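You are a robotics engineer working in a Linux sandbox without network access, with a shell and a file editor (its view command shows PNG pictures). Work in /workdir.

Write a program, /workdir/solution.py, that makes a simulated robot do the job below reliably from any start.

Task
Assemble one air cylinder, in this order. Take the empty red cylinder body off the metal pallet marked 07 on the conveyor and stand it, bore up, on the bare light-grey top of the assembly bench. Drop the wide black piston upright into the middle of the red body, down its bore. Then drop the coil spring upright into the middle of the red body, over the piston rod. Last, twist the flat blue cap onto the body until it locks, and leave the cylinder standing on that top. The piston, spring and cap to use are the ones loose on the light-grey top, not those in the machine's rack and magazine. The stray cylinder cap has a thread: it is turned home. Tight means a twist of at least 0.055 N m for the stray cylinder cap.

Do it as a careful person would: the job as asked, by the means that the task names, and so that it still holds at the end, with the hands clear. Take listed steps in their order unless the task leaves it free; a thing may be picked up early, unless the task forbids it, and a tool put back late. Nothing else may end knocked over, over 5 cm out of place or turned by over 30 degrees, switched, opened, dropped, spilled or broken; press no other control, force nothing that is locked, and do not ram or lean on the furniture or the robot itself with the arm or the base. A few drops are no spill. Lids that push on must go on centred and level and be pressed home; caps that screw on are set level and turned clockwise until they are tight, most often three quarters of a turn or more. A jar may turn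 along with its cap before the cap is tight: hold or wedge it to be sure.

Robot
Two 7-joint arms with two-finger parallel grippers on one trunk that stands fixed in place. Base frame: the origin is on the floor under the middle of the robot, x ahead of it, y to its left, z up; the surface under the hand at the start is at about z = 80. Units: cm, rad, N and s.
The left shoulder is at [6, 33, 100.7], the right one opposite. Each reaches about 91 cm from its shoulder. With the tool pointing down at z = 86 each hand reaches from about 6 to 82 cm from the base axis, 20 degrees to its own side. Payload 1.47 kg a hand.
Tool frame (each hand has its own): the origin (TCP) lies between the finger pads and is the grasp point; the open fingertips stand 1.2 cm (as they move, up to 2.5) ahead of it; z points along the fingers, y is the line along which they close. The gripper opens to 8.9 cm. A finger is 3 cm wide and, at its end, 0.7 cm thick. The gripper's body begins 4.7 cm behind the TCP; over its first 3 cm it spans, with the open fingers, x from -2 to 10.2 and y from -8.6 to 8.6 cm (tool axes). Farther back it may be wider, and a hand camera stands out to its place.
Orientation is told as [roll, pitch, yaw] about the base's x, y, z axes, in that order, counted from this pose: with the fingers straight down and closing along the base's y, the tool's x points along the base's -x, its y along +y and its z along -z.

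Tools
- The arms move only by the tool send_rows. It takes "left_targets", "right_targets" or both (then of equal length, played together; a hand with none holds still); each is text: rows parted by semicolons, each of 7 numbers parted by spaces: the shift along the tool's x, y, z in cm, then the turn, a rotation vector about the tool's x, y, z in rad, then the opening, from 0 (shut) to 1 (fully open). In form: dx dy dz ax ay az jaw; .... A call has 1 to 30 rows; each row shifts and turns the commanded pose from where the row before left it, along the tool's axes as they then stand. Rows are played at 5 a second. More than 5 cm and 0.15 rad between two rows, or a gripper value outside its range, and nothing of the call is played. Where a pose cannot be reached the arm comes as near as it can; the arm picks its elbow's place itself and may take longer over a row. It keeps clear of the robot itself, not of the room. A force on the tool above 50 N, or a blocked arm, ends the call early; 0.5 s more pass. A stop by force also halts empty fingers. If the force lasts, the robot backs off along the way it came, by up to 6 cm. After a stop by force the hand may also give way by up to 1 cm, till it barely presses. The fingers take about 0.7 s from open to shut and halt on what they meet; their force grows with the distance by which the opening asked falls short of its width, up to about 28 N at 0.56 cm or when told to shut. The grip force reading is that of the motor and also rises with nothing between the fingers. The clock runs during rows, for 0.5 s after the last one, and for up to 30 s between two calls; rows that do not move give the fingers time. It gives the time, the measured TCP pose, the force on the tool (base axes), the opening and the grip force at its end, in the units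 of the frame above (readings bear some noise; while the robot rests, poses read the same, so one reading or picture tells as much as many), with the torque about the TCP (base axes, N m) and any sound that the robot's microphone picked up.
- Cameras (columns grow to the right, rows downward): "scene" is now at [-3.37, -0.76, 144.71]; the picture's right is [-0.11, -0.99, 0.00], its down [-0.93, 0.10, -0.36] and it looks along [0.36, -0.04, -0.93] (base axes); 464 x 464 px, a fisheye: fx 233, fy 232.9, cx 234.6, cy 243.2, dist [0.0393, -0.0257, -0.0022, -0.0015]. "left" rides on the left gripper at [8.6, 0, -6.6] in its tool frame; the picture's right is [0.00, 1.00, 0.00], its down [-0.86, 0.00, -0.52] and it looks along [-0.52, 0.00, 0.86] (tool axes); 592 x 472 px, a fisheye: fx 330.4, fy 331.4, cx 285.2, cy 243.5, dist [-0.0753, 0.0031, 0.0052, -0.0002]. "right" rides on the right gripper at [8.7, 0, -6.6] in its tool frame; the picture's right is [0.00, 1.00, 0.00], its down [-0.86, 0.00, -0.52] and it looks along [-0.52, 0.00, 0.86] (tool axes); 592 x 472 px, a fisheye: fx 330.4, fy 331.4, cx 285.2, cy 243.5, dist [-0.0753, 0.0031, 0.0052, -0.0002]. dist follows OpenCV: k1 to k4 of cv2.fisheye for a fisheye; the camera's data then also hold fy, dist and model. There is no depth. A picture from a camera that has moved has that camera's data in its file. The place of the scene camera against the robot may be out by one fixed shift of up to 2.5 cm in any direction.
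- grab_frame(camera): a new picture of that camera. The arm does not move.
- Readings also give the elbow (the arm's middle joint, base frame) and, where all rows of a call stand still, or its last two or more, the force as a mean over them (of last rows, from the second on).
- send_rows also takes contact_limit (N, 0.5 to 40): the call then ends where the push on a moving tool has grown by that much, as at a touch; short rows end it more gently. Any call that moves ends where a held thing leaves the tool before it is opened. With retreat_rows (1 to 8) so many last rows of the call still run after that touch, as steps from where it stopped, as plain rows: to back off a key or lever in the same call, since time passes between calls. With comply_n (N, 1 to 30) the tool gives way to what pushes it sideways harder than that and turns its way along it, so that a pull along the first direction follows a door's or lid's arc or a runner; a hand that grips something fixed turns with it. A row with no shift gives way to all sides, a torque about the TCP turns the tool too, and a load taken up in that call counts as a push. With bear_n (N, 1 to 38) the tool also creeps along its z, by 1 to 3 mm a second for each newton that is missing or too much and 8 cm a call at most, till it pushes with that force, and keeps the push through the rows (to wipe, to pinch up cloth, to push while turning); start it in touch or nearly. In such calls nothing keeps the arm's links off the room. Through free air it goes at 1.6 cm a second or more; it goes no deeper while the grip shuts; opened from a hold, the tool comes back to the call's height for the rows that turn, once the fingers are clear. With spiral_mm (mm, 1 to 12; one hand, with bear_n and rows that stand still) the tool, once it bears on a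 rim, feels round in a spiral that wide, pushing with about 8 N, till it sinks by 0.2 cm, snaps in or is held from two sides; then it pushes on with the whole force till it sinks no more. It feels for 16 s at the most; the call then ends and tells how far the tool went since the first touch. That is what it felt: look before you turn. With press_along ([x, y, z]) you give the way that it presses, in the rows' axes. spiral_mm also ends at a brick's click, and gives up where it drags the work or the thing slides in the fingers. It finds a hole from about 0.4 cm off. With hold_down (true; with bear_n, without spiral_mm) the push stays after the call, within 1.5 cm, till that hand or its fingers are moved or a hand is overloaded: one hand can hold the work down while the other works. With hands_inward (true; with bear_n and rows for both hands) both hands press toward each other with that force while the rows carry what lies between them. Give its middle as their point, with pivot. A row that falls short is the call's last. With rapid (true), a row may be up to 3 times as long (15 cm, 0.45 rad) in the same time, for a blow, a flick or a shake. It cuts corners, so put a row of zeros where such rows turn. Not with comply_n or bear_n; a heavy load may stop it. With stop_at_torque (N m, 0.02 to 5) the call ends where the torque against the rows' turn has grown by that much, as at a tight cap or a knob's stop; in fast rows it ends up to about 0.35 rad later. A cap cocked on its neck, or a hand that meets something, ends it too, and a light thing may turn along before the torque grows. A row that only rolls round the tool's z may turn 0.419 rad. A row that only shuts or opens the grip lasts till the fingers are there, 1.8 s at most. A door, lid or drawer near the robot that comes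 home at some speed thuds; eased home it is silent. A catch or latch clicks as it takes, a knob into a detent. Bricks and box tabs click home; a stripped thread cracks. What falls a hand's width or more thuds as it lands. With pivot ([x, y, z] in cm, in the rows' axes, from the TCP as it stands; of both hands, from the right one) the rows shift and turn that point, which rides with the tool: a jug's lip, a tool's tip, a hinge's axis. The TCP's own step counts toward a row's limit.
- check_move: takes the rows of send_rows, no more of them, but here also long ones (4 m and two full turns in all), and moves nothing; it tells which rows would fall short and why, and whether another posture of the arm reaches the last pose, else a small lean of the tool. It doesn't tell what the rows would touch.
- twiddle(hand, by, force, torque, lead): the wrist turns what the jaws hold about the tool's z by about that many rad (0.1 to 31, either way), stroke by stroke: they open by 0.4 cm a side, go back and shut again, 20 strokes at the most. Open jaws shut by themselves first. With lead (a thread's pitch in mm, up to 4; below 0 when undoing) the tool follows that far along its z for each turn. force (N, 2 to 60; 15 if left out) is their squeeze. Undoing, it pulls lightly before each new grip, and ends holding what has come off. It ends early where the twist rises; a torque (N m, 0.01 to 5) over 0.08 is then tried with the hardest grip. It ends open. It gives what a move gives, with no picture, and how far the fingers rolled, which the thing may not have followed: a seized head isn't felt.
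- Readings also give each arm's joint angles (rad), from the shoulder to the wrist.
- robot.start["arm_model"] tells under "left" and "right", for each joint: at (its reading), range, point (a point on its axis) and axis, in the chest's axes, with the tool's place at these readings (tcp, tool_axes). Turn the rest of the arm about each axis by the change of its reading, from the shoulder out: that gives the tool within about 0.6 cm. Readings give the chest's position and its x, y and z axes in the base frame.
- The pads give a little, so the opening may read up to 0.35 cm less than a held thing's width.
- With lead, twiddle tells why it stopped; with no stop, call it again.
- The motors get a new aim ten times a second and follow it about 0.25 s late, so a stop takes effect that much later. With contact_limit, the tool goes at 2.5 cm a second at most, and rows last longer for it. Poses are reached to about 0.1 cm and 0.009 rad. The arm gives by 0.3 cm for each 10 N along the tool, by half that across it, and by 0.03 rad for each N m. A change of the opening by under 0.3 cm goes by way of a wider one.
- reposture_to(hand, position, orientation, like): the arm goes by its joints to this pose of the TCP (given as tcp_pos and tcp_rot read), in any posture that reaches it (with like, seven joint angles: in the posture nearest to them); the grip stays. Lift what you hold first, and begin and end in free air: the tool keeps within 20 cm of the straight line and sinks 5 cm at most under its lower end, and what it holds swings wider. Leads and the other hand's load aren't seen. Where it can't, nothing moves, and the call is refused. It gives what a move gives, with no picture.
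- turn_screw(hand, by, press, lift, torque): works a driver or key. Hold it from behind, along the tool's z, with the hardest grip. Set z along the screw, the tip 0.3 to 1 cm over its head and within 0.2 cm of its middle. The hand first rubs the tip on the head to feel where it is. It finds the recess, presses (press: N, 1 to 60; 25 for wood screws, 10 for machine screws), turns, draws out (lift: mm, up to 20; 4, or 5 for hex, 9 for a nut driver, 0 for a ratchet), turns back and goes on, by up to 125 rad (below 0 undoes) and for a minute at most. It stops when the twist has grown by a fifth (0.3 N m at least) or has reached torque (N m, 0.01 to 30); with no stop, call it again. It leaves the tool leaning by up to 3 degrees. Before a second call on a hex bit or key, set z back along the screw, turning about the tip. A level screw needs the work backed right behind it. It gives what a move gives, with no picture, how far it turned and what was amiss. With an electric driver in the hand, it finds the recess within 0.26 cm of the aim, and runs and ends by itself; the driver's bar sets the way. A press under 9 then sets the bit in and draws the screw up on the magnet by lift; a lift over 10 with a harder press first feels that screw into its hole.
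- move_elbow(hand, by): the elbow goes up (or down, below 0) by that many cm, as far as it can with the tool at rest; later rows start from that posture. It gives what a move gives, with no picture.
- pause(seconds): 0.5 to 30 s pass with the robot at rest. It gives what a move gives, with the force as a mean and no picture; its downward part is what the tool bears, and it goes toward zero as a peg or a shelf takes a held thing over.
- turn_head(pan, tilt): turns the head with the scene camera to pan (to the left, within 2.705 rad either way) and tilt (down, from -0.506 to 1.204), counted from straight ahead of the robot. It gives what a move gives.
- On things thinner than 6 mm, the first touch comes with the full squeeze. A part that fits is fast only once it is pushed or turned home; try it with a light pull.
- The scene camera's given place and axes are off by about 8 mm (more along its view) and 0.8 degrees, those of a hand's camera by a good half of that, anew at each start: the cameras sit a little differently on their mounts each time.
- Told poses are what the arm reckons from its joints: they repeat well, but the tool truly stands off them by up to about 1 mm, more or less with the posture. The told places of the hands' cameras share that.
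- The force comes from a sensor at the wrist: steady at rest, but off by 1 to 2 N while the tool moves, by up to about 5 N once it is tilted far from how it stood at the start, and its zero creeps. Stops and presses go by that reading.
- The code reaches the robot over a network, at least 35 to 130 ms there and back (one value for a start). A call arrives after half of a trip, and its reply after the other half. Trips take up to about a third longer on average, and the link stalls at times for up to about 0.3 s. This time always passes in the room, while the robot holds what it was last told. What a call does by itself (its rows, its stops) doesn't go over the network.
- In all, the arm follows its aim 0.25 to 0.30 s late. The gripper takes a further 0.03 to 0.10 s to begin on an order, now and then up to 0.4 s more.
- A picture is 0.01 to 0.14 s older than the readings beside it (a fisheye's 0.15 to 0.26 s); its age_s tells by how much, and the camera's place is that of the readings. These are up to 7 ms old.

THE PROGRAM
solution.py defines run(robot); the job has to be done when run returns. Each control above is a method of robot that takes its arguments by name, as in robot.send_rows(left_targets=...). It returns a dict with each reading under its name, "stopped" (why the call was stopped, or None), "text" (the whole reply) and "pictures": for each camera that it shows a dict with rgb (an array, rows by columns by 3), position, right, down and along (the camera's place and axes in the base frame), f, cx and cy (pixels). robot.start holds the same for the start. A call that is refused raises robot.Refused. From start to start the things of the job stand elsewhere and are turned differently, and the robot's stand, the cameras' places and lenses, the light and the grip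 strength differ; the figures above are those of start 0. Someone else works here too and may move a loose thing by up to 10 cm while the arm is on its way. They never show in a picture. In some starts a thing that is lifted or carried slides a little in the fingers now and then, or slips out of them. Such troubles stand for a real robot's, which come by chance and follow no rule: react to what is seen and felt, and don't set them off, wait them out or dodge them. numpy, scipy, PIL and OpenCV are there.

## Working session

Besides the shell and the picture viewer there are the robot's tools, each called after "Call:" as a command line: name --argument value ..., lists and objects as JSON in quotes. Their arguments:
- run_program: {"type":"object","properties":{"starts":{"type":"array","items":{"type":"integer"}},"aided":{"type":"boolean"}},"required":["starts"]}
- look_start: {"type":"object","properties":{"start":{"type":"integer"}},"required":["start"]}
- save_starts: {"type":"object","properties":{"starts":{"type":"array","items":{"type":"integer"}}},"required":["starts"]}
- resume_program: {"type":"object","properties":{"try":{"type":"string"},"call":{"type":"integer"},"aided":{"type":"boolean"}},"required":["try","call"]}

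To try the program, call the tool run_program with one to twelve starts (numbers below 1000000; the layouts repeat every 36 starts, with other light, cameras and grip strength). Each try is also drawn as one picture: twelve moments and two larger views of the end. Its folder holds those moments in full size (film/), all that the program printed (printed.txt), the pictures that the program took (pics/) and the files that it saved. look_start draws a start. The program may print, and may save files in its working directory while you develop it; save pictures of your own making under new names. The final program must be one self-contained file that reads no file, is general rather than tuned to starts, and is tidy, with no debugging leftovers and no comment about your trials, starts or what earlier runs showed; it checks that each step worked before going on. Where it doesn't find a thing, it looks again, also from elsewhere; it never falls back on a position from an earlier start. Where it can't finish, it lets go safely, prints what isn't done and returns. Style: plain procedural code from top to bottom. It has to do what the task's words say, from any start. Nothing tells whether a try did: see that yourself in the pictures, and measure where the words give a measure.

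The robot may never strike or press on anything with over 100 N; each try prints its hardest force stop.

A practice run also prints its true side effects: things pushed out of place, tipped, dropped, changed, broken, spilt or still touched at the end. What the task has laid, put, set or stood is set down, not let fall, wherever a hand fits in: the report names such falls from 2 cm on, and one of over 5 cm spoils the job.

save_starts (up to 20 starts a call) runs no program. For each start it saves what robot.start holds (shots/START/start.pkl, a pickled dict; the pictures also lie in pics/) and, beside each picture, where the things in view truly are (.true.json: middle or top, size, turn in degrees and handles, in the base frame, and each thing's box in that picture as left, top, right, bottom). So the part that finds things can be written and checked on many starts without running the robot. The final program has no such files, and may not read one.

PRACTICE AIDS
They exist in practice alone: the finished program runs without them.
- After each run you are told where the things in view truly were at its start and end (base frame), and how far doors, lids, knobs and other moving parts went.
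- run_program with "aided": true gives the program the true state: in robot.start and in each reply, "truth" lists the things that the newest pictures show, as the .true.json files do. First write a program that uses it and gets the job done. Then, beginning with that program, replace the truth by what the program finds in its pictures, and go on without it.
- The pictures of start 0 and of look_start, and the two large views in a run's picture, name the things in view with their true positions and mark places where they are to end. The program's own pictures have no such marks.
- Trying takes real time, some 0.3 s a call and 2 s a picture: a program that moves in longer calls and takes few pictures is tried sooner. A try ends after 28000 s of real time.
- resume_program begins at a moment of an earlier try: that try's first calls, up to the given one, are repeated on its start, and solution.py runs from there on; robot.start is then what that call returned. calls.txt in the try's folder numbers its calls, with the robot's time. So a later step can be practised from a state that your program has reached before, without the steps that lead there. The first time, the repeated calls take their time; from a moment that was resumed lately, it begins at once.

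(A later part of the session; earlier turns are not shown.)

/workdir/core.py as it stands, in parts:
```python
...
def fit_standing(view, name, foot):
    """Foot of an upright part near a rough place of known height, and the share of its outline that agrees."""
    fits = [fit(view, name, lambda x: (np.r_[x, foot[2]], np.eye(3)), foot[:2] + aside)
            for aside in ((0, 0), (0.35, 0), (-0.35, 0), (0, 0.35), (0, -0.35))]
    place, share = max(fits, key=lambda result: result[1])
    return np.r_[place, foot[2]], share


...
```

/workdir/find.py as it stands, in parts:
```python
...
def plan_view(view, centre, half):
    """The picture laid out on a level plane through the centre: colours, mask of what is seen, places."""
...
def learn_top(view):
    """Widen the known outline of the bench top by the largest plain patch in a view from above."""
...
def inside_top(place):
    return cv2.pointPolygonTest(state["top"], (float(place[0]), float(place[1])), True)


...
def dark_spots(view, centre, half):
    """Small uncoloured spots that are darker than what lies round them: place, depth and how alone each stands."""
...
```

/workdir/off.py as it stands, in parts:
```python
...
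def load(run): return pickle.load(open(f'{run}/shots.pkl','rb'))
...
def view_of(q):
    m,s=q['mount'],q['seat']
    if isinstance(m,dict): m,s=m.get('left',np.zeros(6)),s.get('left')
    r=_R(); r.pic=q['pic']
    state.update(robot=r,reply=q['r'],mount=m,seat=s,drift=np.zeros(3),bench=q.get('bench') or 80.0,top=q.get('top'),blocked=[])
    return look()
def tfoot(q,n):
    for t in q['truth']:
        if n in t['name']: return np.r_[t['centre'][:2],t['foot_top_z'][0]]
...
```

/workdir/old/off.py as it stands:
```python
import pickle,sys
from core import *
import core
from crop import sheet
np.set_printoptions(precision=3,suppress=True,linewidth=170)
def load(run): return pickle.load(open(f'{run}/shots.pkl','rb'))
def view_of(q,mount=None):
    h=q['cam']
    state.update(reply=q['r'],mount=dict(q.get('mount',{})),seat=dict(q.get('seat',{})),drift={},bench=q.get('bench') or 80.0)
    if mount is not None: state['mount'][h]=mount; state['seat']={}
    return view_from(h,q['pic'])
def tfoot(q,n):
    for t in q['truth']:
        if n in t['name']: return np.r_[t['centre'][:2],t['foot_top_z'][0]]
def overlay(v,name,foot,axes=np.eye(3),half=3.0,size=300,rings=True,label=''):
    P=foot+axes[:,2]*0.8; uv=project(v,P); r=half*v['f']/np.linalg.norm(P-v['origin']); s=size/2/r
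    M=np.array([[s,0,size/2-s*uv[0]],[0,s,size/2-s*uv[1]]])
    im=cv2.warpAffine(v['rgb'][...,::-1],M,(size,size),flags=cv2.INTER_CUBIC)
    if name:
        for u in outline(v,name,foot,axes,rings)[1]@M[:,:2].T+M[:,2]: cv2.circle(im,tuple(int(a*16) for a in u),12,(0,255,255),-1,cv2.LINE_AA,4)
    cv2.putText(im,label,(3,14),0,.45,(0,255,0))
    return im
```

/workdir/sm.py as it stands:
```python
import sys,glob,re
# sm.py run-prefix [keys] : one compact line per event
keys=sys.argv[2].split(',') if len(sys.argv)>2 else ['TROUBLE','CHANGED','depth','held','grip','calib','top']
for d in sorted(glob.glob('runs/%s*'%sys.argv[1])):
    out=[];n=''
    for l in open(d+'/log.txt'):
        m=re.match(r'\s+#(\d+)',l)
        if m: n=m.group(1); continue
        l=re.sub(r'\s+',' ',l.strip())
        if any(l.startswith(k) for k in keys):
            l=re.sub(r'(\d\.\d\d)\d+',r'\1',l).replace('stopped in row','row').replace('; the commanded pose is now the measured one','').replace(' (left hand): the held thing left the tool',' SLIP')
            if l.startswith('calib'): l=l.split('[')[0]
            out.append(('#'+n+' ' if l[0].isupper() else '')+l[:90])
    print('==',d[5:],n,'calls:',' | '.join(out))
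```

Call:
run_program --starts '[1016,1022,1025,1026,1027,1028,1029,1030,1031,1032,1033,1034]' --aided true

```text
start 1016: the program ran to its end; ended at 220 s after 141 calls; force stops 0; side effects: none; picture: runs/026_start1016/film.png
truly, at the start (base frame, cm): wide-bore cylinder body middle [64.8, 36.5, 98.1], turned -78.0 degrees; bench top top [36.5, -37.3, 80.0], turned -90.0 degrees; wide piston middle [42.4, 20.2, 81.0], turned 3.0 degrees; coil spring middle [39.0, -6.8, 80.7], turned -7.0 degrees; stray cylinder cap middle [48.5, -2.3, 80.4], turned -90.0 degrees; right signal cable middle [69.1, -16.1, 86.2]; right signal plug middle [65.7, -18.8, 85.1], turned -90.0 degrees; left signal plug middle [65.7, 16.7, 85.1], turned -90.0 degrees
truly, at the end (base frame, cm): wide-bore cylinder body middle [42.4, 11.5, 81.2], turned -101.0 degrees; bench top top [36.5, -37.3, 80.0], turned -90.0 degrees; wide piston middle [42.5, 11.5, 81.3], turned 3.0 degrees; stray cylinder cap middle [42.4, 11.5, 82.5], turned -81.0 degrees; gauge lever middle [60.6, -47.3, 94.0], turned to -0.0 degrees (shut 0.0, open 55.0); gauge zero key middle [66.0, -51.7, 96.1], slid to -0.0 (shut 0.0, open 0.3); right plug front thumb screw middle [63.4, -18.8, 86.0], turned to 0.0 degrees (shut 0.0, open 270.0); workpiece pallet middle [70.5, 39.8, 95.4], turned -90.0 degrees
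truly, parts that move: gauge lever turns from 0 (shut) to 55 (open) degrees: -0 at the start, -0 to -0 on the way, -0 at the end; left plug front thumb screw turns from 0 (shut) to 270 (open) degrees: 0 at the start, 0 to 0 on the way, 0 at the end; left plug rear thumb screw turns from 0 (shut) to 270 (open) degrees: 0 at the start, 0 to 0 on the way, 0 at the end; right plug front thumb screw turns from 0 (shut) to 270 (open) degrees: 0 at the start, 0 to 0 on the way, 0 at the end; right plug rear thumb screw turns from 0 (shut) to 270 (open) degrees: 0 at the start, 0 to 0 on the way, 0 at the end; spring shuttle slides from 0 (shut) to 76 (open) mm: 0 at the start, 0 to 0 on the way, 0 at the end; stopper pin slides from 0 (shut) to 17 (open) mm: 0 at the start, 0 to 0 on the way, 0 at the end; left clamp knob turns from 0 (shut) to 90 (open) degrees: 0 at the start, 0 to 0 on the way, 0 at the end
The cylinder is assembled.

start 1022: the program ran to its end; ended at 206 s after 139 calls; force stops 0; side effects: none; picture: runs/026_start1022/film.png
truly, at the start (base frame, cm): wide-bore cylinder body middle [64.8, 36.5, 98.1], turned -78.0 degrees; bench top top [36.5, -37.3, 80.0], turned -90.0 degrees; wide piston middle [53.3, 3.5, 81.0], turned -115.0 degrees; coil spring middle [40.1, -0.5, 80.7], turned 110.0 degrees; stray cylinder cap middle [48.5, -2.3, 80.4], turned -90.0 degrees; workpiece pallet middle [70.5, 39.8, 95.4], turned -90.0 degrees; left signal plug middle [65.7, 16.7, 85.1], turned -90.0 degrees
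truly, at the end (base frame, cm): wide-bore cylinder body middle [41.7, 12.7, 81.2], turned -102.0 degrees; bench top top [36.5, -37.3, 80.0], turned -90.0 degrees; wide piston middle [41.7, 12.7, 81.3], turned -146.0 degrees; stray cylinder cap middle [41.7, 12.7, 82.5], turned -12.0 degrees; gauge lever middle [60.6, -47.3, 94.0], turned to -0.0 degrees (shut 0.0, open 55.0); gauge zero key middle [66.0, -51.7, 96.1], slid to -0.0 (shut 0.0, open 0.3); right plug front thumb screw middle [63.4, -18.8, 86.0], turned to 0.0 degrees (shut 0.0, open 270.0)
truly, parts that move: gauge lever turns from 0 (shut) to 55 (open) degrees: -0 at the start, -0 to -0 on the way, -0 at the end; gauge zero key slides from 0 (shut) to 3 (open) mm: -0 at the start, -0 to -0 on the way, -0 at the end; right plug front thumb screw turns from 0 (shut) to 270 (open) degrees: 0 at the start, 0 to 0 on the way, 0 at the end; left plug front thumb screw turns from 0 (shut) to 270 (open) degrees: 0 at the start, 0 to 0 on the way, 0 at the end; left plug rear thumb screw turns from 0 (shut) to 270 (open) degrees: 0 at the start, 0 to 0 on the way, 0 at the end; right plug rear thumb screw turns from 0 (shut) to 270 (open) degrees: 0 at the start, 0 to 0 on the way, 0 at the end; spring shuttle slides from 0 (shut) to 76 (open) mm: 0 at the start, 0 to 0 on the way, 0 at the end; right clamp knob turns from 0 (shut) to 90 (open) degrees: 0 at the start, 0 to 0 on the way, 0 at the end
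The cylinder is assembled.

start 1025: the program ran to its end; ended at 230 s after 151 calls; force stops 0; side effects: none; picture: runs/026_start1025/film.png
truly, at the start (base frame, cm): wide-bore cylinder body middle [64.8, 36.5, 98.1], turned -78.0 degrees; bench top top [36.5, -37.3, 80.0], turned -90.0 degrees; wide piston middle [45.4, 15.3, 81.0], turned 140.0 degrees; coil spring middle [35.8, 17.7, 80.7], turned 87.0 degrees; stray cylinder cap middle [48.5, -2.3, 80.4], turned -90.0 degrees; workpiece pallet middle [70.5, 39.8, 95.4], turned -90.0 degrees
truly, at the end (base frame, cm): wide-bore cylinder body middle [41.9, 7.9, 81.2], turned -100.0 degrees; bench top top [36.5, -37.3, 80.0], turned -90.0 degrees; wide piston middle [41.9, 7.9, 81.3], turned 118.0 degrees; stray cylinder cap middle [41.9, 7.9, 82.5], turned -137.0 degrees; gauge lever middle [60.6, -47.3, 94.0], turned to -0.0 degrees (shut 0.0, open 55.0); right plug front thumb screw middle [63.4, -18.8, 86.0], turned to 0.0 degrees (shut 0.0, open 270.0); gauge zero key middle [66.0, -51.7, 96.1], slid to -0.0 (shut 0.0, open 0.3); right signal plug middle [65.7, -18.8, 85.1], turned -90.0 degrees; right signal cable middle [69.1, -16.1, 86.2]; right plug rear thumb screw middle [68.0, -18.8, 86.0], turned to 0.0 degrees (shut 0.0, open 270.0)
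truly, parts that move: gauge lever turns from 0 (shut) to 55 (open) degrees: -0 at the start, -0 to -0 on the way, -0 at the end; gauge zero key slides from 0 (shut) to 3 (open) mm: -0 at the start, -0 to -0 on the way, -0 at the end; left plug front thumb screw turns from 0 (shut) to 270 (open) degrees: 0 at the start, 0 to 0 on the way, 0 at the end; left plug rear thumb screw turns from 0 (shut) to 270 (open) degrees: 0 at the start, 0 to 0 on the way, 0 at the end; right plug front thumb screw turns from 0 (shut) to 270 (open) degrees: 0 at the start, 0 to 0 on the way, 0 at the end; right plug rear thumb screw turns from 0 (shut) to 270 (open) degrees: 0 at the start, 0 to 0 on the way, 0 at the end; spring shuttle slides from 0 (shut) to 76 (open) mm: 0 at the start, 0 to 0 on the way, 0 at the end; right clamp knob turns from 0 (shut) to 90 (open) degrees: 0 at the start, 0 to 0 on the way, 0 at the end
drop_in: the spring has been moved
The cylinder is assembled.

start 1026: the program ran to its end; ended at 497 s after 305 calls; force stops 0; side effects: none; picture: runs/026_start1026/film.png
truly, at the start (base frame, cm): wide-bore cylinder body middle [64.8, 36.5, 98.1], turned -78.0 degrees; bench top top [36.5, -37.3, 80.0], turned -90.0 degrees; wide piston middle [51.5, 22.5, 81.0], turned -35.0 degrees; coil spring middle [54.4, 4.9, 80.7], turned 124.0 degrees; stray cylinder cap middle [48.5, -2.3, 80.4], turned -90.0 degrees
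truly, at the end (base frame, cm): wide-bore cylinder body middle [38.8, 1.4, 81.2], turned -90.0 degrees; bench top top [36.5, -37.3, 80.0], turned -90.0 degrees; wide piston middle [38.8, 1.5, 81.3], turned -7.0 degrees; coil spring middle [56.8, 10.4, 80.7], turned 123.0 degrees; left plug front thumb screw middle [63.4, 16.7, 86.0], turned to 0.0 degrees (shut 0.0, open 270.0); left signal plug middle [65.7, 16.7, 85.1], turned -90.0 degrees; left signal cable middle [69.0, 20.1, 85.8]; left plug rear thumb screw middle [68.0, 16.7, 86.0], turned to 0.0 degrees (shut 0.0, open 270.0); workpiece pallet middle [70.5, 39.8, 95.4], turned -90.0 degrees; stray cylinder cap middle [48.5, -2.3, 80.4], turned -90.0 degrees; gauge lever middle [60.6, -47.3, 94.0], turned to -0.0 degrees (shut 0.0, open 55.0); workpiece pallet middle [88.6, 39.8, 95.4], turned -90.0 degrees; gauge zero key middle [66.0, -51.7, 96.1], slid to -0.0 (shut 0.0, open 0.3)
truly, parts that move: gauge lever turns from 0 (shut) to 55 (open) degrees: -0 at the start, -0 to -0 on the way, -0 at the end; left plug front thumb screw turns from 0 (shut) to 270 (open) degrees: 0 at the start, 0 to 0 on the way, 0 at the end; left plug rear thumb screw turns from 0 (shut) to 270 (open) degrees: 0 at the start, 0 to 0 on the way, 0 at the end; right plug front thumb screw turns from 0 (shut) to 270 (open) degrees: 0 at the start, 0 to 0 on the way, 0 at the end; right plug rear thumb screw turns from 0 (shut) to 270 (open) degrees: 0 at the start, 0 to 0 on the way, 0 at the end; spring shuttle slides from 0 (shut) to 76 (open) mm: 0 at the start, 0 to 0 on the way, 0 at the end; left clamp knob turns from 0 (shut) to 90 (open) degrees: 0 at the start, 0 to 0 on the way, 0 at the end; stopper pin slides from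 0 (shut) to 17 (open) mm: 0 at the start, 0 to 0 on the way, 0 at the end
stand_body: the body is not in the fingers
stand_body: the body is not in the fingers
drop_in: the spring is not to be seen on the bench top
drop_in: the spring is not to be seen on the bench top
drop_in: the spring is not to be seen on the bench top
drop_in: the spring is not to be seen on the bench top
drop_in: the spring is not to be seen on the bench top
drop_in: the spring is not to be seen on the bench top
drop_in: the spring is not to be seen on the bench top
Not done: dropping the spring in, screwing the cap on, tightening the cap

start 1027: the program ran to its end; ended at 225 s after 156 calls; force stops 0; side effects: none; picture: runs/026_start1027/film.png
truly, at the start (base frame, cm): wide-bore cylinder body middle [69.7, 36.5, 98.1], turned -78.0 degrees; bench top top [41.5, -37.3, 80.0], turned -90.0 degrees; wide piston middle [43.5, 18.7, 81.0], turned 86.0 degrees; coil spring middle [56.6, 10.9, 80.7], turned 109.0 degrees; stray cylinder cap middle [53.5, -2.3, 80.4], turned -90.0 degrees; right signal plug middle [70.7, -18.8, 85.1], turned -90.0 degrees
truly, at the end (base frame, cm): wide-bore cylinder body middle [42.4, 6.3, 81.2], turned -102.0 degrees; bench top top [41.5, -37.3, 80.0], turned -90.0 degrees; wide piston middle [42.5, 6.3, 81.3], turned 3.0 degrees; stray cylinder cap middle [42.4, 6.3, 82.5], turned -127.0 degrees; gauge lever middle [65.7, -47.2, 94.0], turned to -0.0 degrees (shut 0.0, open 55.0); right plug front thumb screw middle [68.4, -18.8, 86.0], turned to 0.0 degrees (shut 0.0, open 270.0)
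truly, parts that move: gauge lever turns from 0 (shut) to 55 (open) degrees: -0 at the start, -0 to -0 on the way, -0 at the end; left plug front thumb screw turns from 0 (shut) to 270 (open) degrees: 0 at the start, 0 to 0 on the way, 0 at the end; left plug rear thumb screw turns from 0 (shut) to 270 (open) degrees: 0 at the start, 0 to 0 on the way, 0 at the end; right plug front thumb screw turns from 0 (shut) to 270 (open) degrees: 0 at the start, 0 to 0 on the way, 0 at the end; right plug rear thumb screw turns from 0 (shut) to 270 (open) degrees: 0 at the start, 0 to 0 on the way, 0 at the end; spring shuttle slides from 0 (shut) to 76 (open) mm: 0 at the start, 0 to 0 on the way, 0 at the end; right clamp knob turns from 0 (shut) to 90 (open) degrees: 0 at the start, 0 to 0 on the way, 0 at the end; left clamp knob turns from 0 (shut) to 90 (open) degrees: 0 at the start, 0 to 0 on the way, 0 at the end
drop_in: the spring is not in the fingers
The cylinder is assembled.

start 1028: the program ran to its end; ended at 199 s after 135 calls; force stops 0; side effects: none; picture: runs/026_start1028/film.png
truly, at the start (base frame, cm): wide-bore cylinder body middle [64.8, 36.5, 98.1], turned -78.0 degrees; bench top top [36.5, -37.3, 80.0], turned -90.0 degrees; wide piston middle [24.8, 17.0, 81.0], turned 107.0 degrees; coil spring middle [32.9, 1.2, 80.7], turned 146.0 degrees; stray cylinder cap middle [48.5, -2.3, 80.4], turned -90.0 degrees; right signal plug middle [65.7, -18.8, 85.1], turned -90.0 degrees; right signal cable middle [69.1, -16.1, 86.2]
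truly, at the end (base frame, cm): wide-bore cylinder body middle [41.2, 12.7, 81.2], turned -102.0 degrees; bench top top [36.5, -37.3, 80.0], turned -90.0 degrees; wide piston middle [41.2, 12.8, 81.3], turned 81.0 degrees; stray cylinder cap middle [41.2, 12.7, 82.5], turned -12.0 degrees; left signal plug middle [65.7, 16.7, 85.1], turned -90.0 degrees; left signal cable middle [69.0, 20.1, 85.8]; gauge lever middle [60.6, -47.3, 94.0], turned to -0.0 degrees (shut 0.0, open 55.0); gauge zero key middle [66.0, -51.7, 96.1], slid to -0.0 (shut 0.0, open 0.3)
truly, parts that move: gauge lever turns from 0 (shut) to 55 (open) degrees: -0 at the start, -0 to -0 on the way, -0 at the end; left plug front thumb screw turns from 0 (shut) to 270 (open) degrees: 0 at the start, 0 to 0 on the way, 0 at the end; left plug rear thumb screw turns from 0 (shut) to 270 (open) degrees: 0 at the start, 0 to 0 on the way, 0 at the end; right plug front thumb screw turns from 0 (shut) to 270 (open) degrees: 0 at the start, 0 to 0 on the way, 0 at the end; right plug rear thumb screw turns from 0 (shut) to 270 (open) degrees: 0 at the start, 0 to 0 on the way, 0 at the end; spring shuttle slides from 0 (shut) to 76 (open) mm: 0 at the start, 0 to 0 on the way, 0 at the end; right clamp knob turns from 0 (shut) to 90 (open) degrees: 0 at the start, 0 to 0 on the way, 0 at the end; left clamp knob turns from 0 (shut) to 90 (open) degrees: 0 at the start, 0 to 0 on the way, 0 at the end
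The cylinder is assembled.

start 1029: the program ran to its end; ended at 310 s after 208 calls; force stops 0; side effects: none; picture: runs/026_start1029/film.png
truly, at the start (base frame, cm): wide-bore cylinder body middle [64.8, 36.5, 98.1], turned -78.0 degrees; bench top top [36.5, -37.3, 80.0], turned -90.0 degrees; wide piston middle [44.3, 2.7, 81.0], turned 138.0 degrees; coil spring middle [50.0, -8.6, 80.7], turned 73.0 degrees; stray cylinder cap middle [48.5, -2.3, 80.4], turned -90.0 degrees; workpiece pallet middle [70.5, 39.8, 95.4], turned -90.0 degrees
truly, at the end (base frame, cm): wide-bore cylinder body middle [36.7, 0.7, 81.2], turned 108.0 degrees; bench top top [36.5, -37.3, 80.0], turned -90.0 degrees; wide piston middle [36.7, 0.7, 81.3], turned 118.0 degrees; stray cylinder cap middle [36.7, 0.7, 82.5], turned -21.0 degrees; gauge lever middle [60.6, -47.3, 94.0], turned to -0.0 degrees (shut 0.0, open 55.0); right plug front thumb screw middle [63.4, -18.8, 86.0], turned to 0.0 degrees (shut 0.0, open 270.0); gauge zero key middle [66.0, -51.7, 96.1], slid to -0.0 (shut 0.0, open 0.3); right signal plug middle [65.7, -18.8, 85.1], turned -90.0 degrees; right signal cable middle [69.1, -16.1, 86.2]
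truly, parts that move: gauge lever turns from 0 (shut) to 55 (open) degrees: -0 at the start, -0 to -0 on the way, -0 at the end; left plug front thumb screw turns from 0 (shut) to 270 (open) degrees: 0 at the start, 0 to 0 on the way, 0 at the end; left plug rear thumb screw turns from 0 (shut) to 270 (open) degrees: 0 at the start, 0 to 0 on the way, 0 at the end; right plug front thumb screw turns from 0 (shut) to 270 (open) degrees: 0 at the start, 0 to 0 on the way, 0 at the end; right plug rear thumb screw turns from 0 (shut) to 270 (open) degrees: 0 at the start, 0 to 0 on the way, 0 at the end; spring shuttle slides from 0 (shut) to 76 (open) mm: 0 at the start, 0 to 0 on the way, 0 at the end; stopper pin slides from 0 (shut) to 17 (open) mm: 0 at the start, 0 to 0 on the way, 0 at the end; left clamp knob turns from 0 (shut) to 90 (open) degrees: 0 at the start, 0 to 0 on the way, 0 at the end
stand_body: stopped in row 8 (left hand): the held thing left the tool
stand_body: the body had fallen over
stand_body: the body had fallen over
The cylinder is assembled.

start 1030: the program ran to its end; ended at 244 s after 168 calls; force stops 0; side effects: none; picture: runs/026_start1030/film.png
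truly, at the start (base frame, cm): wide-bore cylinder body middle [69.7, 36.5, 98.1], turned -78.0 degrees; bench top top [41.5, -37.3, 80.0], turned -90.0 degrees; wide piston middle [45.9, 0.4, 81.0], turned 74.0 degrees; coil spring middle [40.8, 4.4, 80.7], turned 146.0 degrees; stray cylinder cap middle [53.5, -2.3, 80.4], turned -90.0 degrees; right plug front thumb screw middle [68.4, -18.8, 86.0], turned to 0.0 degrees (shut 0.0, open 270.0)
truly, at the end (base frame, cm): wide-bore cylinder body middle [42.3, 12.2, 81.2], turned -102.0 degrees; bench top top [41.5, -37.3, 80.0], turned -90.0 degrees; wide piston middle [42.3, 12.3, 81.3], turned 48.0 degrees; stray cylinder cap middle [42.3, 12.2, 82.5], turned 11.0 degrees; left signal plug middle [70.7, 16.7, 85.1], turned -90.0 degrees; gauge lever middle [65.7, -47.2, 94.0], turned to -0.0 degrees (shut 0.0, open 55.0)
truly, parts that move: right plug front thumb screw turns from 0 (shut) to 270 (open) degrees: 0 at the start, 0 to 0 on the way, 0 at the end; gauge lever turns from 0 (shut) to 55 (open) degrees: -0 at the start, -0 to -0 on the way, -0 at the end; left plug front thumb screw turns from 0 (shut) to 270 (open) degrees: 0 at the start, 0 to 0 on the way, 0 at the end; left plug rear thumb screw turns from 0 (shut) to 270 (open) degrees: 0 at the start, 0 to 0 on the way, 0 at the end; right plug rear thumb screw turns from 0 (shut) to 270 (open) degrees: 0 at the start, 0 to 0 on the way, 0 at the end; spring shuttle slides from 0 (shut) to 76 (open) mm: 0 at the start, 0 to 0 on the way, 0 at the end; left clamp knob turns from 0 (shut) to 90 (open) degrees: 0 at the start, 0 to 0 on the way, 0 at the end; coupler strap slides from 0 (shut) to 8 (open) mm: 0 at the start, 0 to 0 on the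 way, 0 at the end
screw_cap_on: the cap did not take
The cylinder is assembled.

start 1031: the program ran to its end; ended at 207 s after 141 calls; force stops 0; side effects: none; picture: runs/026_start1031/film.png
truly, at the start (base frame, cm): wide-bore cylinder body middle [64.8, 36.5, 98.1], turned -78.0 degrees; bench top top [36.5, -37.3, 80.0], turned -90.0 degrees; wide piston middle [30.1, 22.6, 81.0], turned -108.0 degrees; coil spring middle [50.5, 13.0, 80.7], turned -164.0 degrees; stray cylinder cap middle [48.5, -2.3, 80.4], turned -90.0 degrees; left signal plug middle [65.7, 16.7, 85.1], turned -90.0 degrees
truly, at the end (base frame, cm): wide-bore cylinder body middle [41.5, 12.3, 81.2], turned -102.0 degrees; bench top top [36.5, -37.3, 80.0], turned -90.0 degrees; wide piston middle [41.5, 12.3, 81.3], turned -157.0 degrees; stray cylinder cap middle [41.5, 12.3, 82.5], turned -12.0 degrees; left signal plug middle [65.7, 16.7, 85.1], turned -90.0 degrees; left signal cable middle [69.0, 20.1, 85.8]; gauge lever middle [60.6, -47.3, 94.0], turned to -0.0 degrees (shut 0.0, open 55.0); gauge zero key middle [66.0, -51.7, 96.1], slid to -0.0 (shut 0.0, open 0.3); right plug front thumb screw middle [63.4, -18.8, 86.0], turned to 0.0 degrees (shut 0.0, open 270.0)
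truly, parts that move: gauge lever turns from 0 (shut) to 55 (open) degrees: -0 at the start, -0 to -0 on the way, -0 at the end; left plug front thumb screw turns from 0 (shut) to 270 (open) degrees: 0 at the start, 0 to 0 on the way, 0 at the end; left plug rear thumb screw turns from 0 (shut) to 270 (open) degrees: 0 at the start, 0 to 0 on the way, 0 at the end; right plug front thumb screw turns from 0 (shut) to 270 (open) degrees: 0 at the start, 0 to 0 on the way, 0 at the end; right plug rear thumb screw turns from 0 (shut) to 270 (open) degrees: 0 at the start, 0 to 0 on the way, 0 at the end; spring shuttle slides from 0 (shut) to 76 (open) mm: 0 at the start, 0 to 0 on the way, 0 at the end; right clamp knob turns from 0 (shut) to 90 (open) degrees: 0 at the start, 0 to 0 on the way, 0 at the end; left clamp knob turns from 0 (shut) to 90 (open) degrees: 0 at the start, 0 to 0 on the way, 0 at the end
The cylinder is assembled.

start 1032: the program ran to its end; ended at 214 s after 141 calls; force stops 0; side effects: none; picture: runs/026_start1032/film.png
truly, at the start (base frame, cm): wide-bore cylinder body middle [64.8, 36.5, 98.1], turned -78.0 degrees; bench top top [36.5, -37.3, 80.0], turned -90.0 degrees; wide piston middle [52.5, 15.7, 81.0], turned -34.0 degrees; coil spring middle [32.1, 22.1, 80.7], turned 45.0 degrees; stray cylinder cap middle [48.5, -2.3, 80.4], turned -90.0 degrees; right plug front thumb screw middle [63.4, -18.8, 86.0], turned to 0.0 degrees (shut 0.0, open 270.0); workpiece pallet middle [70.5, 39.8, 95.4], turned -90.0 degrees; right signal plug middle [65.7, -18.8, 85.1], turned -90.0 degrees; right signal cable middle [69.1, -16.1, 86.2]; left signal plug middle [65.7, 16.7, 85.1], turned -90.0 degrees
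truly, at the end (base frame, cm): wide-bore cylinder body middle [42.3, 11.8, 81.2], turned -101.0 degrees; bench top top [36.5, -37.3, 80.0], turned -90.0 degrees; wide piston middle [42.4, 11.9, 81.3], turned 11.0 degrees; stray cylinder cap middle [42.3, 11.8, 82.5], turned -12.0 degrees; gauge lever middle [60.6, -47.3, 94.0], turned to -0.0 degrees (shut 0.0, open 55.0); gauge zero key middle [66.0, -51.7, 96.1], slid to -0.0 (shut 0.0, open 0.3); right plug front thumb screw middle [63.4, -18.8, 86.0], turned to 0.0 degrees (shut 0.0, open 270.0); workpiece pallet middle [70.5, 39.8, 95.4], turned -90.0 degrees
truly, parts that move: right plug front thumb screw turns from 0 (shut) to 270 (open) degrees: 0 at the start, 0 to 0 on the way, 0 at the end; gauge lever turns from 0 (shut) to 55 (open) degrees: -0 at the start, -0 to -0 on the way, -0 at the end; gauge zero key slides from 0 (shut) to 3 (open) mm: -0 at the start, -0 to -0 on the way, -0 at the end; left plug front thumb screw turns from 0 (shut) to 270 (open) degrees: 0 at the start, 0 to 0 on the way, 0 at the end; left plug rear thumb screw turns from 0 (shut) to 270 (open) degrees: 0 at the start, 0 to 0 on the way, 0 at the end; right plug rear thumb screw turns from 0 (shut) to 270 (open) degrees: 0 at the start, 0 to 0 on the way, 0 at the end; spring shuttle slides from 0 (shut) to 76 (open) mm: 0 at the start, 0 to 0 on the way, 0 at the end; right clamp knob turns from 0 (shut) to 90 (open) degrees: 0 at the start, 0 to 0 on the way, 0 at the end
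The cylinder is assembled.

start 1033: the program ran to its end; ended at 201 s after 135 calls; force stops 0; side effects: none; picture: runs/026_start1033/film.png
truly, at the start (base frame, cm): wide-bore cylinder body middle [64.8, 36.5, 98.1], turned -78.0 degrees; bench top top [36.5, -37.3, 80.0], turned -90.0 degrees; wide piston middle [43.5, 6.7, 81.0], turned 67.0 degrees; coil spring middle [28.0, 18.0, 80.7], turned -47.0 degrees
truly, at the end (base frame, cm): wide-bore cylinder body middle [40.8, 14.5, 81.2], turned -102.0 degrees; bench top top [36.5, -37.3, 80.0], turned -90.0 degrees; wide piston middle [40.9, 14.5, 81.3], turned 10.0 degrees; stray cylinder cap middle [40.8, 14.5, 82.5], turned -127.0 degrees; left signal plug middle [65.7, 16.7, 85.1], turned -90.0 degrees; left signal cable middle [69.0, 20.1, 85.8]; gauge lever middle [60.6, -47.3, 94.0], turned to -0.0 degrees (shut 0.0, open 55.0); gauge zero key middle [66.0, -51.7, 96.1], slid to -0.0 (shut 0.0, open 0.3)
truly, parts that move: gauge lever turns from 0 (shut) to 55 (open) degrees: -0 at the start, -0 to -0 on the way, -0 at the end; left plug front thumb screw turns from 0 (shut) to 270 (open) degrees: 0 at the start, 0 to 0 on the way, 0 at the end; left plug rear thumb screw turns from 0 (shut) to 270 (open) degrees: 0 at the start, 0 to 0 on the way, 0 at the end; right plug front thumb screw turns from 0 (shut) to 270 (open) degrees: 0 at the start, 0 to 0 on the way, 0 at the end; right plug rear thumb screw turns from 0 (shut) to 270 (open) degrees: 0 at the start, 0 to 0 on the way, 0 at the end; spring shuttle slides from 0 (shut) to 76 (open) mm: 0 at the start, 0 to 0 on the way, 0 at the end; stopper pin slides from 0 (shut) to 17 (open) mm: 0 at the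 start, 0 to 0 on the way, 0 at the end; left clamp knob turns from 0 (shut) to 90 (open) degrees: 0 at the start, 0 to 0 on the way, 0 at the end
The cylinder is assembled.

start 1034: the program ran to its end; ended at 201 s after 137 calls; force stops 0; side effects: none; picture: runs/026_start1034/film.png
truly, at the start (base frame, cm): wide-bore cylinder body middle [69.8, 41.5, 98.1], turned -78.0 degrees; bench top top [41.5, -32.3, 80.0], turned -90.0 degrees; wide piston middle [58.6, 22.9, 81.0], turned -45.0 degrees; coil spring middle [31.4, 15.6, 80.7], turned 42.0 degrees; stray cylinder cap middle [53.5, 2.7, 80.4], turned -90.0 degrees; right plug front thumb screw middle [68.4, -13.8, 86.0], turned to 0.0 degrees (shut 0.0, open 270.0)
truly, at the end (base frame, cm): wide-bore cylinder body middle [42.4, 9.4, 81.2], turned -102.0 degrees; bench top top [41.5, -32.3, 80.0], turned -90.0 degrees; wide piston middle [42.4, 9.4, 81.3], turned 7.0 degrees; stray cylinder cap middle [42.4, 9.4, 82.5], turned -127.0 degrees; gauge lever middle [65.6, -42.3, 94.0], turned to -0.0 degrees (shut 0.0, open 55.0); right plug front thumb screw middle [68.4, -13.8, 86.0], turned to 0.0 degrees (shut 0.0, open 270.0)
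truly, parts that move: right plug front thumb screw turns from 0 (shut) to 270 (open) degrees: 0 at the start, 0 to 0 on the way, 0 at the end; gauge lever turns from 0 (shut) to 55 (open) degrees: -0 at the start, -0 to -0 on the way, -0 at the end; left plug front thumb screw turns from 0 (shut) to 270 (open) degrees: 0 at the start, 0 to 0 on the way, 0 at the end; left plug rear thumb screw turns from 0 (shut) to 270 (open) degrees: 0 at the start, 0 to 0 on the way, 0 at the end; right plug rear thumb screw turns from 0 (shut) to 270 (open) degrees: 0 at the start, 0 to 0 on the way, 0 at the end; spring shuttle slides from 0 (shut) to 76 (open) mm: 0 at the start, 0 to 0 on the way, 0 at the end; left clamp knob turns from 0 (shut) to 90 (open) degrees: 0 at the start, 0 to 0 on the way, 0 at the end; coupler strap slides from 0 (shut) to 8 (open) mm: 0 at the start, 0 to 0 on the way, 0 at the end
The cylinder is assembled.
```

```bash
cd /workdir; for s in 1026 1027 1029 1030; do python3 sm.py 026_start$s TROUBLE,CHANGED,fallen,depth,grip | sed 's/ | /\n/g' | grep -v "not to be seen\|fallen spring" | cut -c1-110 | head -24 | tr '\n' '|'; echo; done; grep -B7 -A1 -m1 "TROUBLE" runs/026_start1027/log.txt | cut -c1-220;  grep -B18 -A8 -m1 "TROUBLE" runs/026_start1030/log.txt | cut -c1-220; grep -B5 -m2 "TROUBLE" runs/026_start1026/log.txt | cut -c1-220
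```

```text
== 026_start1026 305 calls: #17 CHANGED spring ([54.4, 4.9, 80.7], 0) ([56.8, 10.4, 80.7], 0)|#38 TROUBLE the body is not in the fingers|grip 1.2 0.0|#58 TROUBLE the body is not in the fingers|grip 1.2 0.0|grip 0.8 -0.8|depth (0) 1.25|#107 CHANGED piston ([38.9, 1.4, 82.3], 0) ([38.8, 1.5, 81.3], 0)|
== 026_start1027 156 calls: grip 2.4 0.7|depth (0) 1.26|#64 CHANGED body ([41.5, 7.0, 81.3], 0) ([41.7, 6.7, 81.2], 0)|#64 CHANGED piston ([41.5, 7.0, 82.3], 1) ([41.8, 6.7, 81.3], 0)|grip 0.0 0.7|#83 TROUBLE the spring is not in the fingers|grip 1.2 0.7|depth (0) 1.82|#110 CHANGED spring ([41.8, 6.7, 82.5], 0) ([41.8, 6.7, 81.5], 0)|grip 2.0 0.0|depth 2.15|depth 2.14|#136 CHANGED body ([41.8, 6.7, 81.2], 0) ([42.0, 6.6, 81.2], 0)|#146 CHANGED body ([41.9, 6.6, 81.2], 0) ([42.4, 6.3, 81.2], 0)|#146 CHANGED piston ([42.0, 6.6, 81.3], 0) ([42.5, 6.3, 81.3], 0)|#146 CHANGED spring ([42.0, 6.6, 81.5], 0) ([42.4, 6.3, 81.4], 0)|#146 CHANGED cap ([41.9, 6.6, 82.5], 0) ([42.4, 6.3, 82.5], 0)|
== 026_start1029 208 calls: #35 TROUBLE row 8 SLIP|fallen body [39.18 13.56 0.39] 0.2 (1.57, 1.23, 2.0)|fallen body [39.18 13.55 -0.07] 1.0 (3.14, 1.23, 1.23)|fallen over [39.19 13.59 -0.06] 0.97|fallen over [39.25 13.58 -0.17] 0.98|fallen end (array([39.25, 13.58, 6.11]), np.float64(0.97))|#61 CHANGED body ([35.8, 2.9, 82.3], 111) ([36.3, 3.2, 82.0], 90)|#62 TROUBLE the body had fallen over|fallen body [36.23 3.17 0.41] 0.99 (1.57, 1.23, 2.0)|fallen over [36.25 3.23 0.41] 1.0|fallen over [36.24 3.21 0.41] 1.0|fallen end (array([36.27, 3.22, 3.55]), np.float64(0.88))|#88 CHANGED body ([37.9, -6.3, 81.9], 21) ([37.8, -6.3, 81.2], 0)|#89 TROUBLE the body had fallen over|grip 1.2 0.0|grip 1.2 0.7|depth (0) 1.21|#138 CHANGED piston ([36.2, 1.4, 82.3], 0) ([36.2, 1.3, 81.3], 0)|grip 1.6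 0.7|depth (0) 1.75|#161 CHANGED spring ([36.2, 1.3, 82.5], 1) ([36.2, 1.3, 81.5], 0)|grip 0.0 0.0|depth 2.13|depth 2.06|
== 026_start1030 168 calls: grip 1.2 0.7|depth (0) 1.21|#64 CHANGED piston ([41.5, 12.8, 82.3], 1) ([41.5, 12.8, 81.3], 0)|grip 1.2 0.7|depth (0) 1.76|#87 CHANGED spring ([41.6, 12.8, 82.5], 0) ([41.6, 12.8, 81.5], 0)|grip 2.0 0.0|depth 2.41|depth 2.35|#112 TROUBLE the cap did not take|grip 0.0 0.0|depth 2.17|#148 CHANGED body ([41.6, 12.7, 81.3], 1) ([41.8, 12.6, 81.2], 0)|#148 CHANGED spring ([41.7, 12.8, 81.5], 1) ([41.9, 12.7, 81.5], 0)|depth 2.14|#158 CHANGED body ([41.8, 12.5, 81.3], 0) ([42.2, 12.3, 81.2], 0)|#158 CHANGED piston ([41.8, 12.5, 81.4], 0) ([42.3, 12.3, 81.3], 0)|#158 CHANGED spring ([41.9, 12.6, 81.5], 0) ([42.4, 12.3, 81.4], 0)|#158 CHANGED cap ([41.8, 12.5, 82.5], 0) ([42.2, 12.3, 82.5], 0)|
  #80 117.3 send l [57.19, 10.95, 83.22] [-0.002, -0.001, 0.002] F [0.1, -0.2, 0.3] T [0.04, 0.02, -0.02] g 2.37 0.0 
  #81 118.3 send l [57.22, 10.92, 83.19] [-0.002, 0.0, 0.002] F [0.1, -0.2, 0.2] T [0.04, 0.0, -0.02] g 1.48 28.0 
own [0.696 0.005 3.213]
  #82 119.9 send l [57.26, 10.87, 86.35] [-0.001, 0.0, -0.007] F [0.0, -0.5, 0.0] T [0.06, -0.01, -0.01] g 1.48 28.1 
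      in hand spring [0.66 0.03 2.45] tilt 1 [56.6, 10.9, 83.9]
  #83 122.7 send l [43.67, 11.94, 86.2] [0.002, -0.005, 1.203] F [0.2, -0.2, 0.2] T [0.03, 0.03, -0.01] g 0.0 22.5 
      in hand spring [-1.43 -0.56  5.51] tilt 0 [44.7, 13.1, 80.7]
TROUBLE the spring is not in the fingers
  #84 123.5 send l [43.67, 11.94, 86.19] [0.002, -0.005, 1.203] F [0.2, -0.4, 0.1] T [0.06, 0.02, -0.01] g 0.0 22.9 stopped in row 1 (left hand): the held thing left the tool; 
  #105 149.7 send l [53.53, -2.33, 82.96] [-0.002, -0.003, 2.004] F [0.3, -0.2, 0.2] T [0.03, 0.04, -0.01] g 4.0 27.9 
own [0.042 0.024 2.912]
  #106 151.1 send l [53.49, -2.38, 86.09] [-0.002, -0.003, 2.004] F [0.4, -0.2, 0.0] T [0.01, 0.05, -0.02] g 4.0 27.5 
      in hand cap [-0.06 -0.04  2.49] tilt 0 [53.5, -2.3, 83.6]
  #107 153.7 send l [38.12, 16.03, 85.9] [0.007, 0.0, 2.391] F [0.5, -0.1, 0.1] T [0.01, 0.06, -0.01] g 4.0 27.2 
      in hand cap [-0.06 -0.06  2.5 ] tilt 1 [38.1, 16.1, 83.4]
  #108 pic 29 hover
body [41.659 12.54  80.024] 0.93
  #109 155.3 send l [41.64, 12.66, 86.0] [0.0, 0.003, 2.4] F [0.4, -0.1, -0.5] T [0.01, 0.05, -0.01] g 4.0 27.8 
      in hand cap [-0.06 -0.    2.5 ] tilt 1 [41.6, 12.7, 83.5]
  #110 156.1 send l [41.64, 12.64, 85.72] [0.002, 0.003, 2.4] F [0.3, 0.1, -0.4] T [-0.02, 0.04, 0.0] g 4.0 27.9 
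      in hand cap [-0.08 -0.02  2.52] tilt 0 [41.6, 12.7, 83.2]
  #111 158.1 send l [41.69, 12.62, 85.36] [0.0, 0.003, 2.4] F [0.3, -0.1, 0.6] T [0.04, 0.03, 0.0] g 4.0 27.2 stopped in row 7 (left hand): TOUCH
      in hand cap [-0.05 -0.07  2.46] tilt 0 [41.7, 12.7, 82.9]
depth 2.41
  #112 159.4 send l [41.82, 12.56, 85.3] [-0.001, 0.003, 2.401] F [0.6, 1.1, 8.7] T [-0.07, -0.08, 0.01] g 4.0 28.2 
      in hand cap [-0.05 -0.01  2.5 ] tilt 2 [41.8, 12.6, 82.8]
depth 2.35
TROUBLE the cap did not take
  #113 160.3 send l [41.82, 12.56, 85.29] [-0.001, 0.003, 2.401] F [1.1, 0.8, 7.9] T [-0.06, 0.09, -0.01] g 4.0 27.4 
      in hand cap [-0.05 -0.01  2.49] tilt 2 [41.8, 12.6, 82.8]
  #114 161.1 send l [41.66, 12.63, 85.6] [-0.002, 0.003, 2.403] F [0.1, 0.1, -0.2] T [-0.03, 0.01, -0.01] g 4.0 27.9 
      in hand cap [-0.1  -0.01  2.5 ] tilt 2 [41.6, 12.7, 83.1]
  #115 163.1 send l [53.51, -2.36, 85.52] [-0.002, -0.002, 2.403] F [0.6, -0.5, 0.3] T [0.05, 0.09, -0.01] g 4.0 28.0 
      in hand cap [-0.04 -0.03  2.52] tilt 2 [53.5, -2.3, 83.0]
  #116 164.3 send l [53.46, -2.36, 83.99] [-0.004, -0.002, 2.402] F [0.2, -0.3, 0.1] T [0.04, 0.03, -0.01] g 4.0 28.2 
      in hand cap [-0.08  0.01  2.49] tilt 2 [53.4, -2.3, 81.5]
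  #36 pic 10 stand_body
  #37 56.7 send l [41.46, 8.14, 87.01] [0.005, 0.267, 3.14] F [0.0, -0.6, 0.1] T [0.08, 0.01, 0.02] g 3.96 21.7 
      in hand body [-0.04  0.03  2.18] tilt 0 [42.0, 8.1, 84.9]
  #38 58.5 send l [41.39, 8.09, 84.94] [0.003, 0.267, 3.138] F [0.0, -0.7, 0.3] T [0.11, 0.03, 0.03] g 0.0 18.3 stopped in row 1 (left hand): TOUCH
      in hand body [1.53 0.17 4.3 ] tilt 0 [44.0, 7.9, 81.2]
TROUBLE the body is not in the fingers
--
  #56 82.5 send l [44.02, 7.86, 83.36] [0.002, 0.007, 1.197] F [0.6, -0.4, 0.3] T [0.06, 0.09, 0.0] g 5.59 0.0 
  #57 84.2 send l [43.98, 7.86, 83.36] [0.002, 0.007, 1.197] F [0.0, -0.1, 0.1] T [0.01, 0.01, 0.0] g 4.0 21.9 
own [-0.01  -0.02   3.343]
  #58 85.6 send l [43.99, 7.86, 86.43] [0.0, -0.002, 1.197] F [0.1, -0.1, 0.1] T [0.02, 0.03, -0.01] g 3.67 2.1 
      in hand body [0.1  0.06 4.93] tilt 1 [43.9, 7.8, 81.5]
TROUBLE the body is not in the fingers
```

```bash
cd /workdir; cat > o7.py <<'E'
from off import *
exec(open('find.py').read())
S=load('runs/026_start1026')
idx=[i for i,q in enumerate(S) if q['n']>108 and q['tag']=='survey'][:5]
ims=[]
for i in idx:
    q=S[i]; v=view_of(q); learn_top(v); p=tfoot(q,'spring')
    print(i,v['origin'],'inside',inside_top(p))
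    for a,d,al in sorted(dark_spots(v,np.r_[v['origin'][:2],80.7],26),key=lambda s:-s[2]):
        if al>0.25 and inside_top(a)>-12 and a[0]>50: print('   ',a[:2],round(d,2),round(al,2),round(inside_top(a),1), round(fit_standing(v,'spring',np.r_[a[:2],80])[1],2))
v=view_of(S[idx[2]])
c,seen,pl=plan_view(v,np.array([56,4,80.]),26)
im=np.clip(c*120,0,255).astype(np.uint8)[::-1,::-1,::-1]
cv2.imwrite('v/a.png',cv2.resize(im,None,fx=2,fy=2,interpolation=cv2.INTER_CUBIC))
E
python3 o7.py
```

```text
26 [ 46.458  11.945 114.361] inside -3.341866783145184
    [56.158 10.445] 0.35 0.8 -2.7 1.0
    [55.158 24.845] 0.4 0.55 -2.0 0.4
    [ 53.858 -13.055] 0.39 0.28 -2.0 0.4
27 [ 38.295  -6.066 114.283] inside -3.341866783145184
    [55.995 10.134] 0.35 0.51 -2.5 1.0
    [ 59.395 -10.266] 0.54 0.34 -6.8 0.7
28 [ 56.457  -0.076 114.401] inside -3.340277005495558
    [56.557 10.724] 0.33 0.63 -3.1 1.0
    [ 57.957 -15.676] 0.52 0.55 -5.6 0.6
    [54.757 24.524] 0.35 0.45 -1.5 0.45
    [ 53.357 -24.676] 0.21 0.43 -1.5 0.6
    [63.257 -9.876] 0.2 0.4 -10.6 0.5
    [62.757 19.424] 0.51 0.39 -9.3 0.5
    [58.757 -5.176] 0.41 0.35 -5.9 0.55
    [60.757 -0.876] 0.37 0.27 -7.7 0.45
29 [ 34.356  19.944 114.292] inside -3.340277005495558
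30 [ 46.406 -15.994 114.523] inside -3.340277005495558
    [ 59.406 -10.394] 0.5 0.51 -6.7 0.55
```

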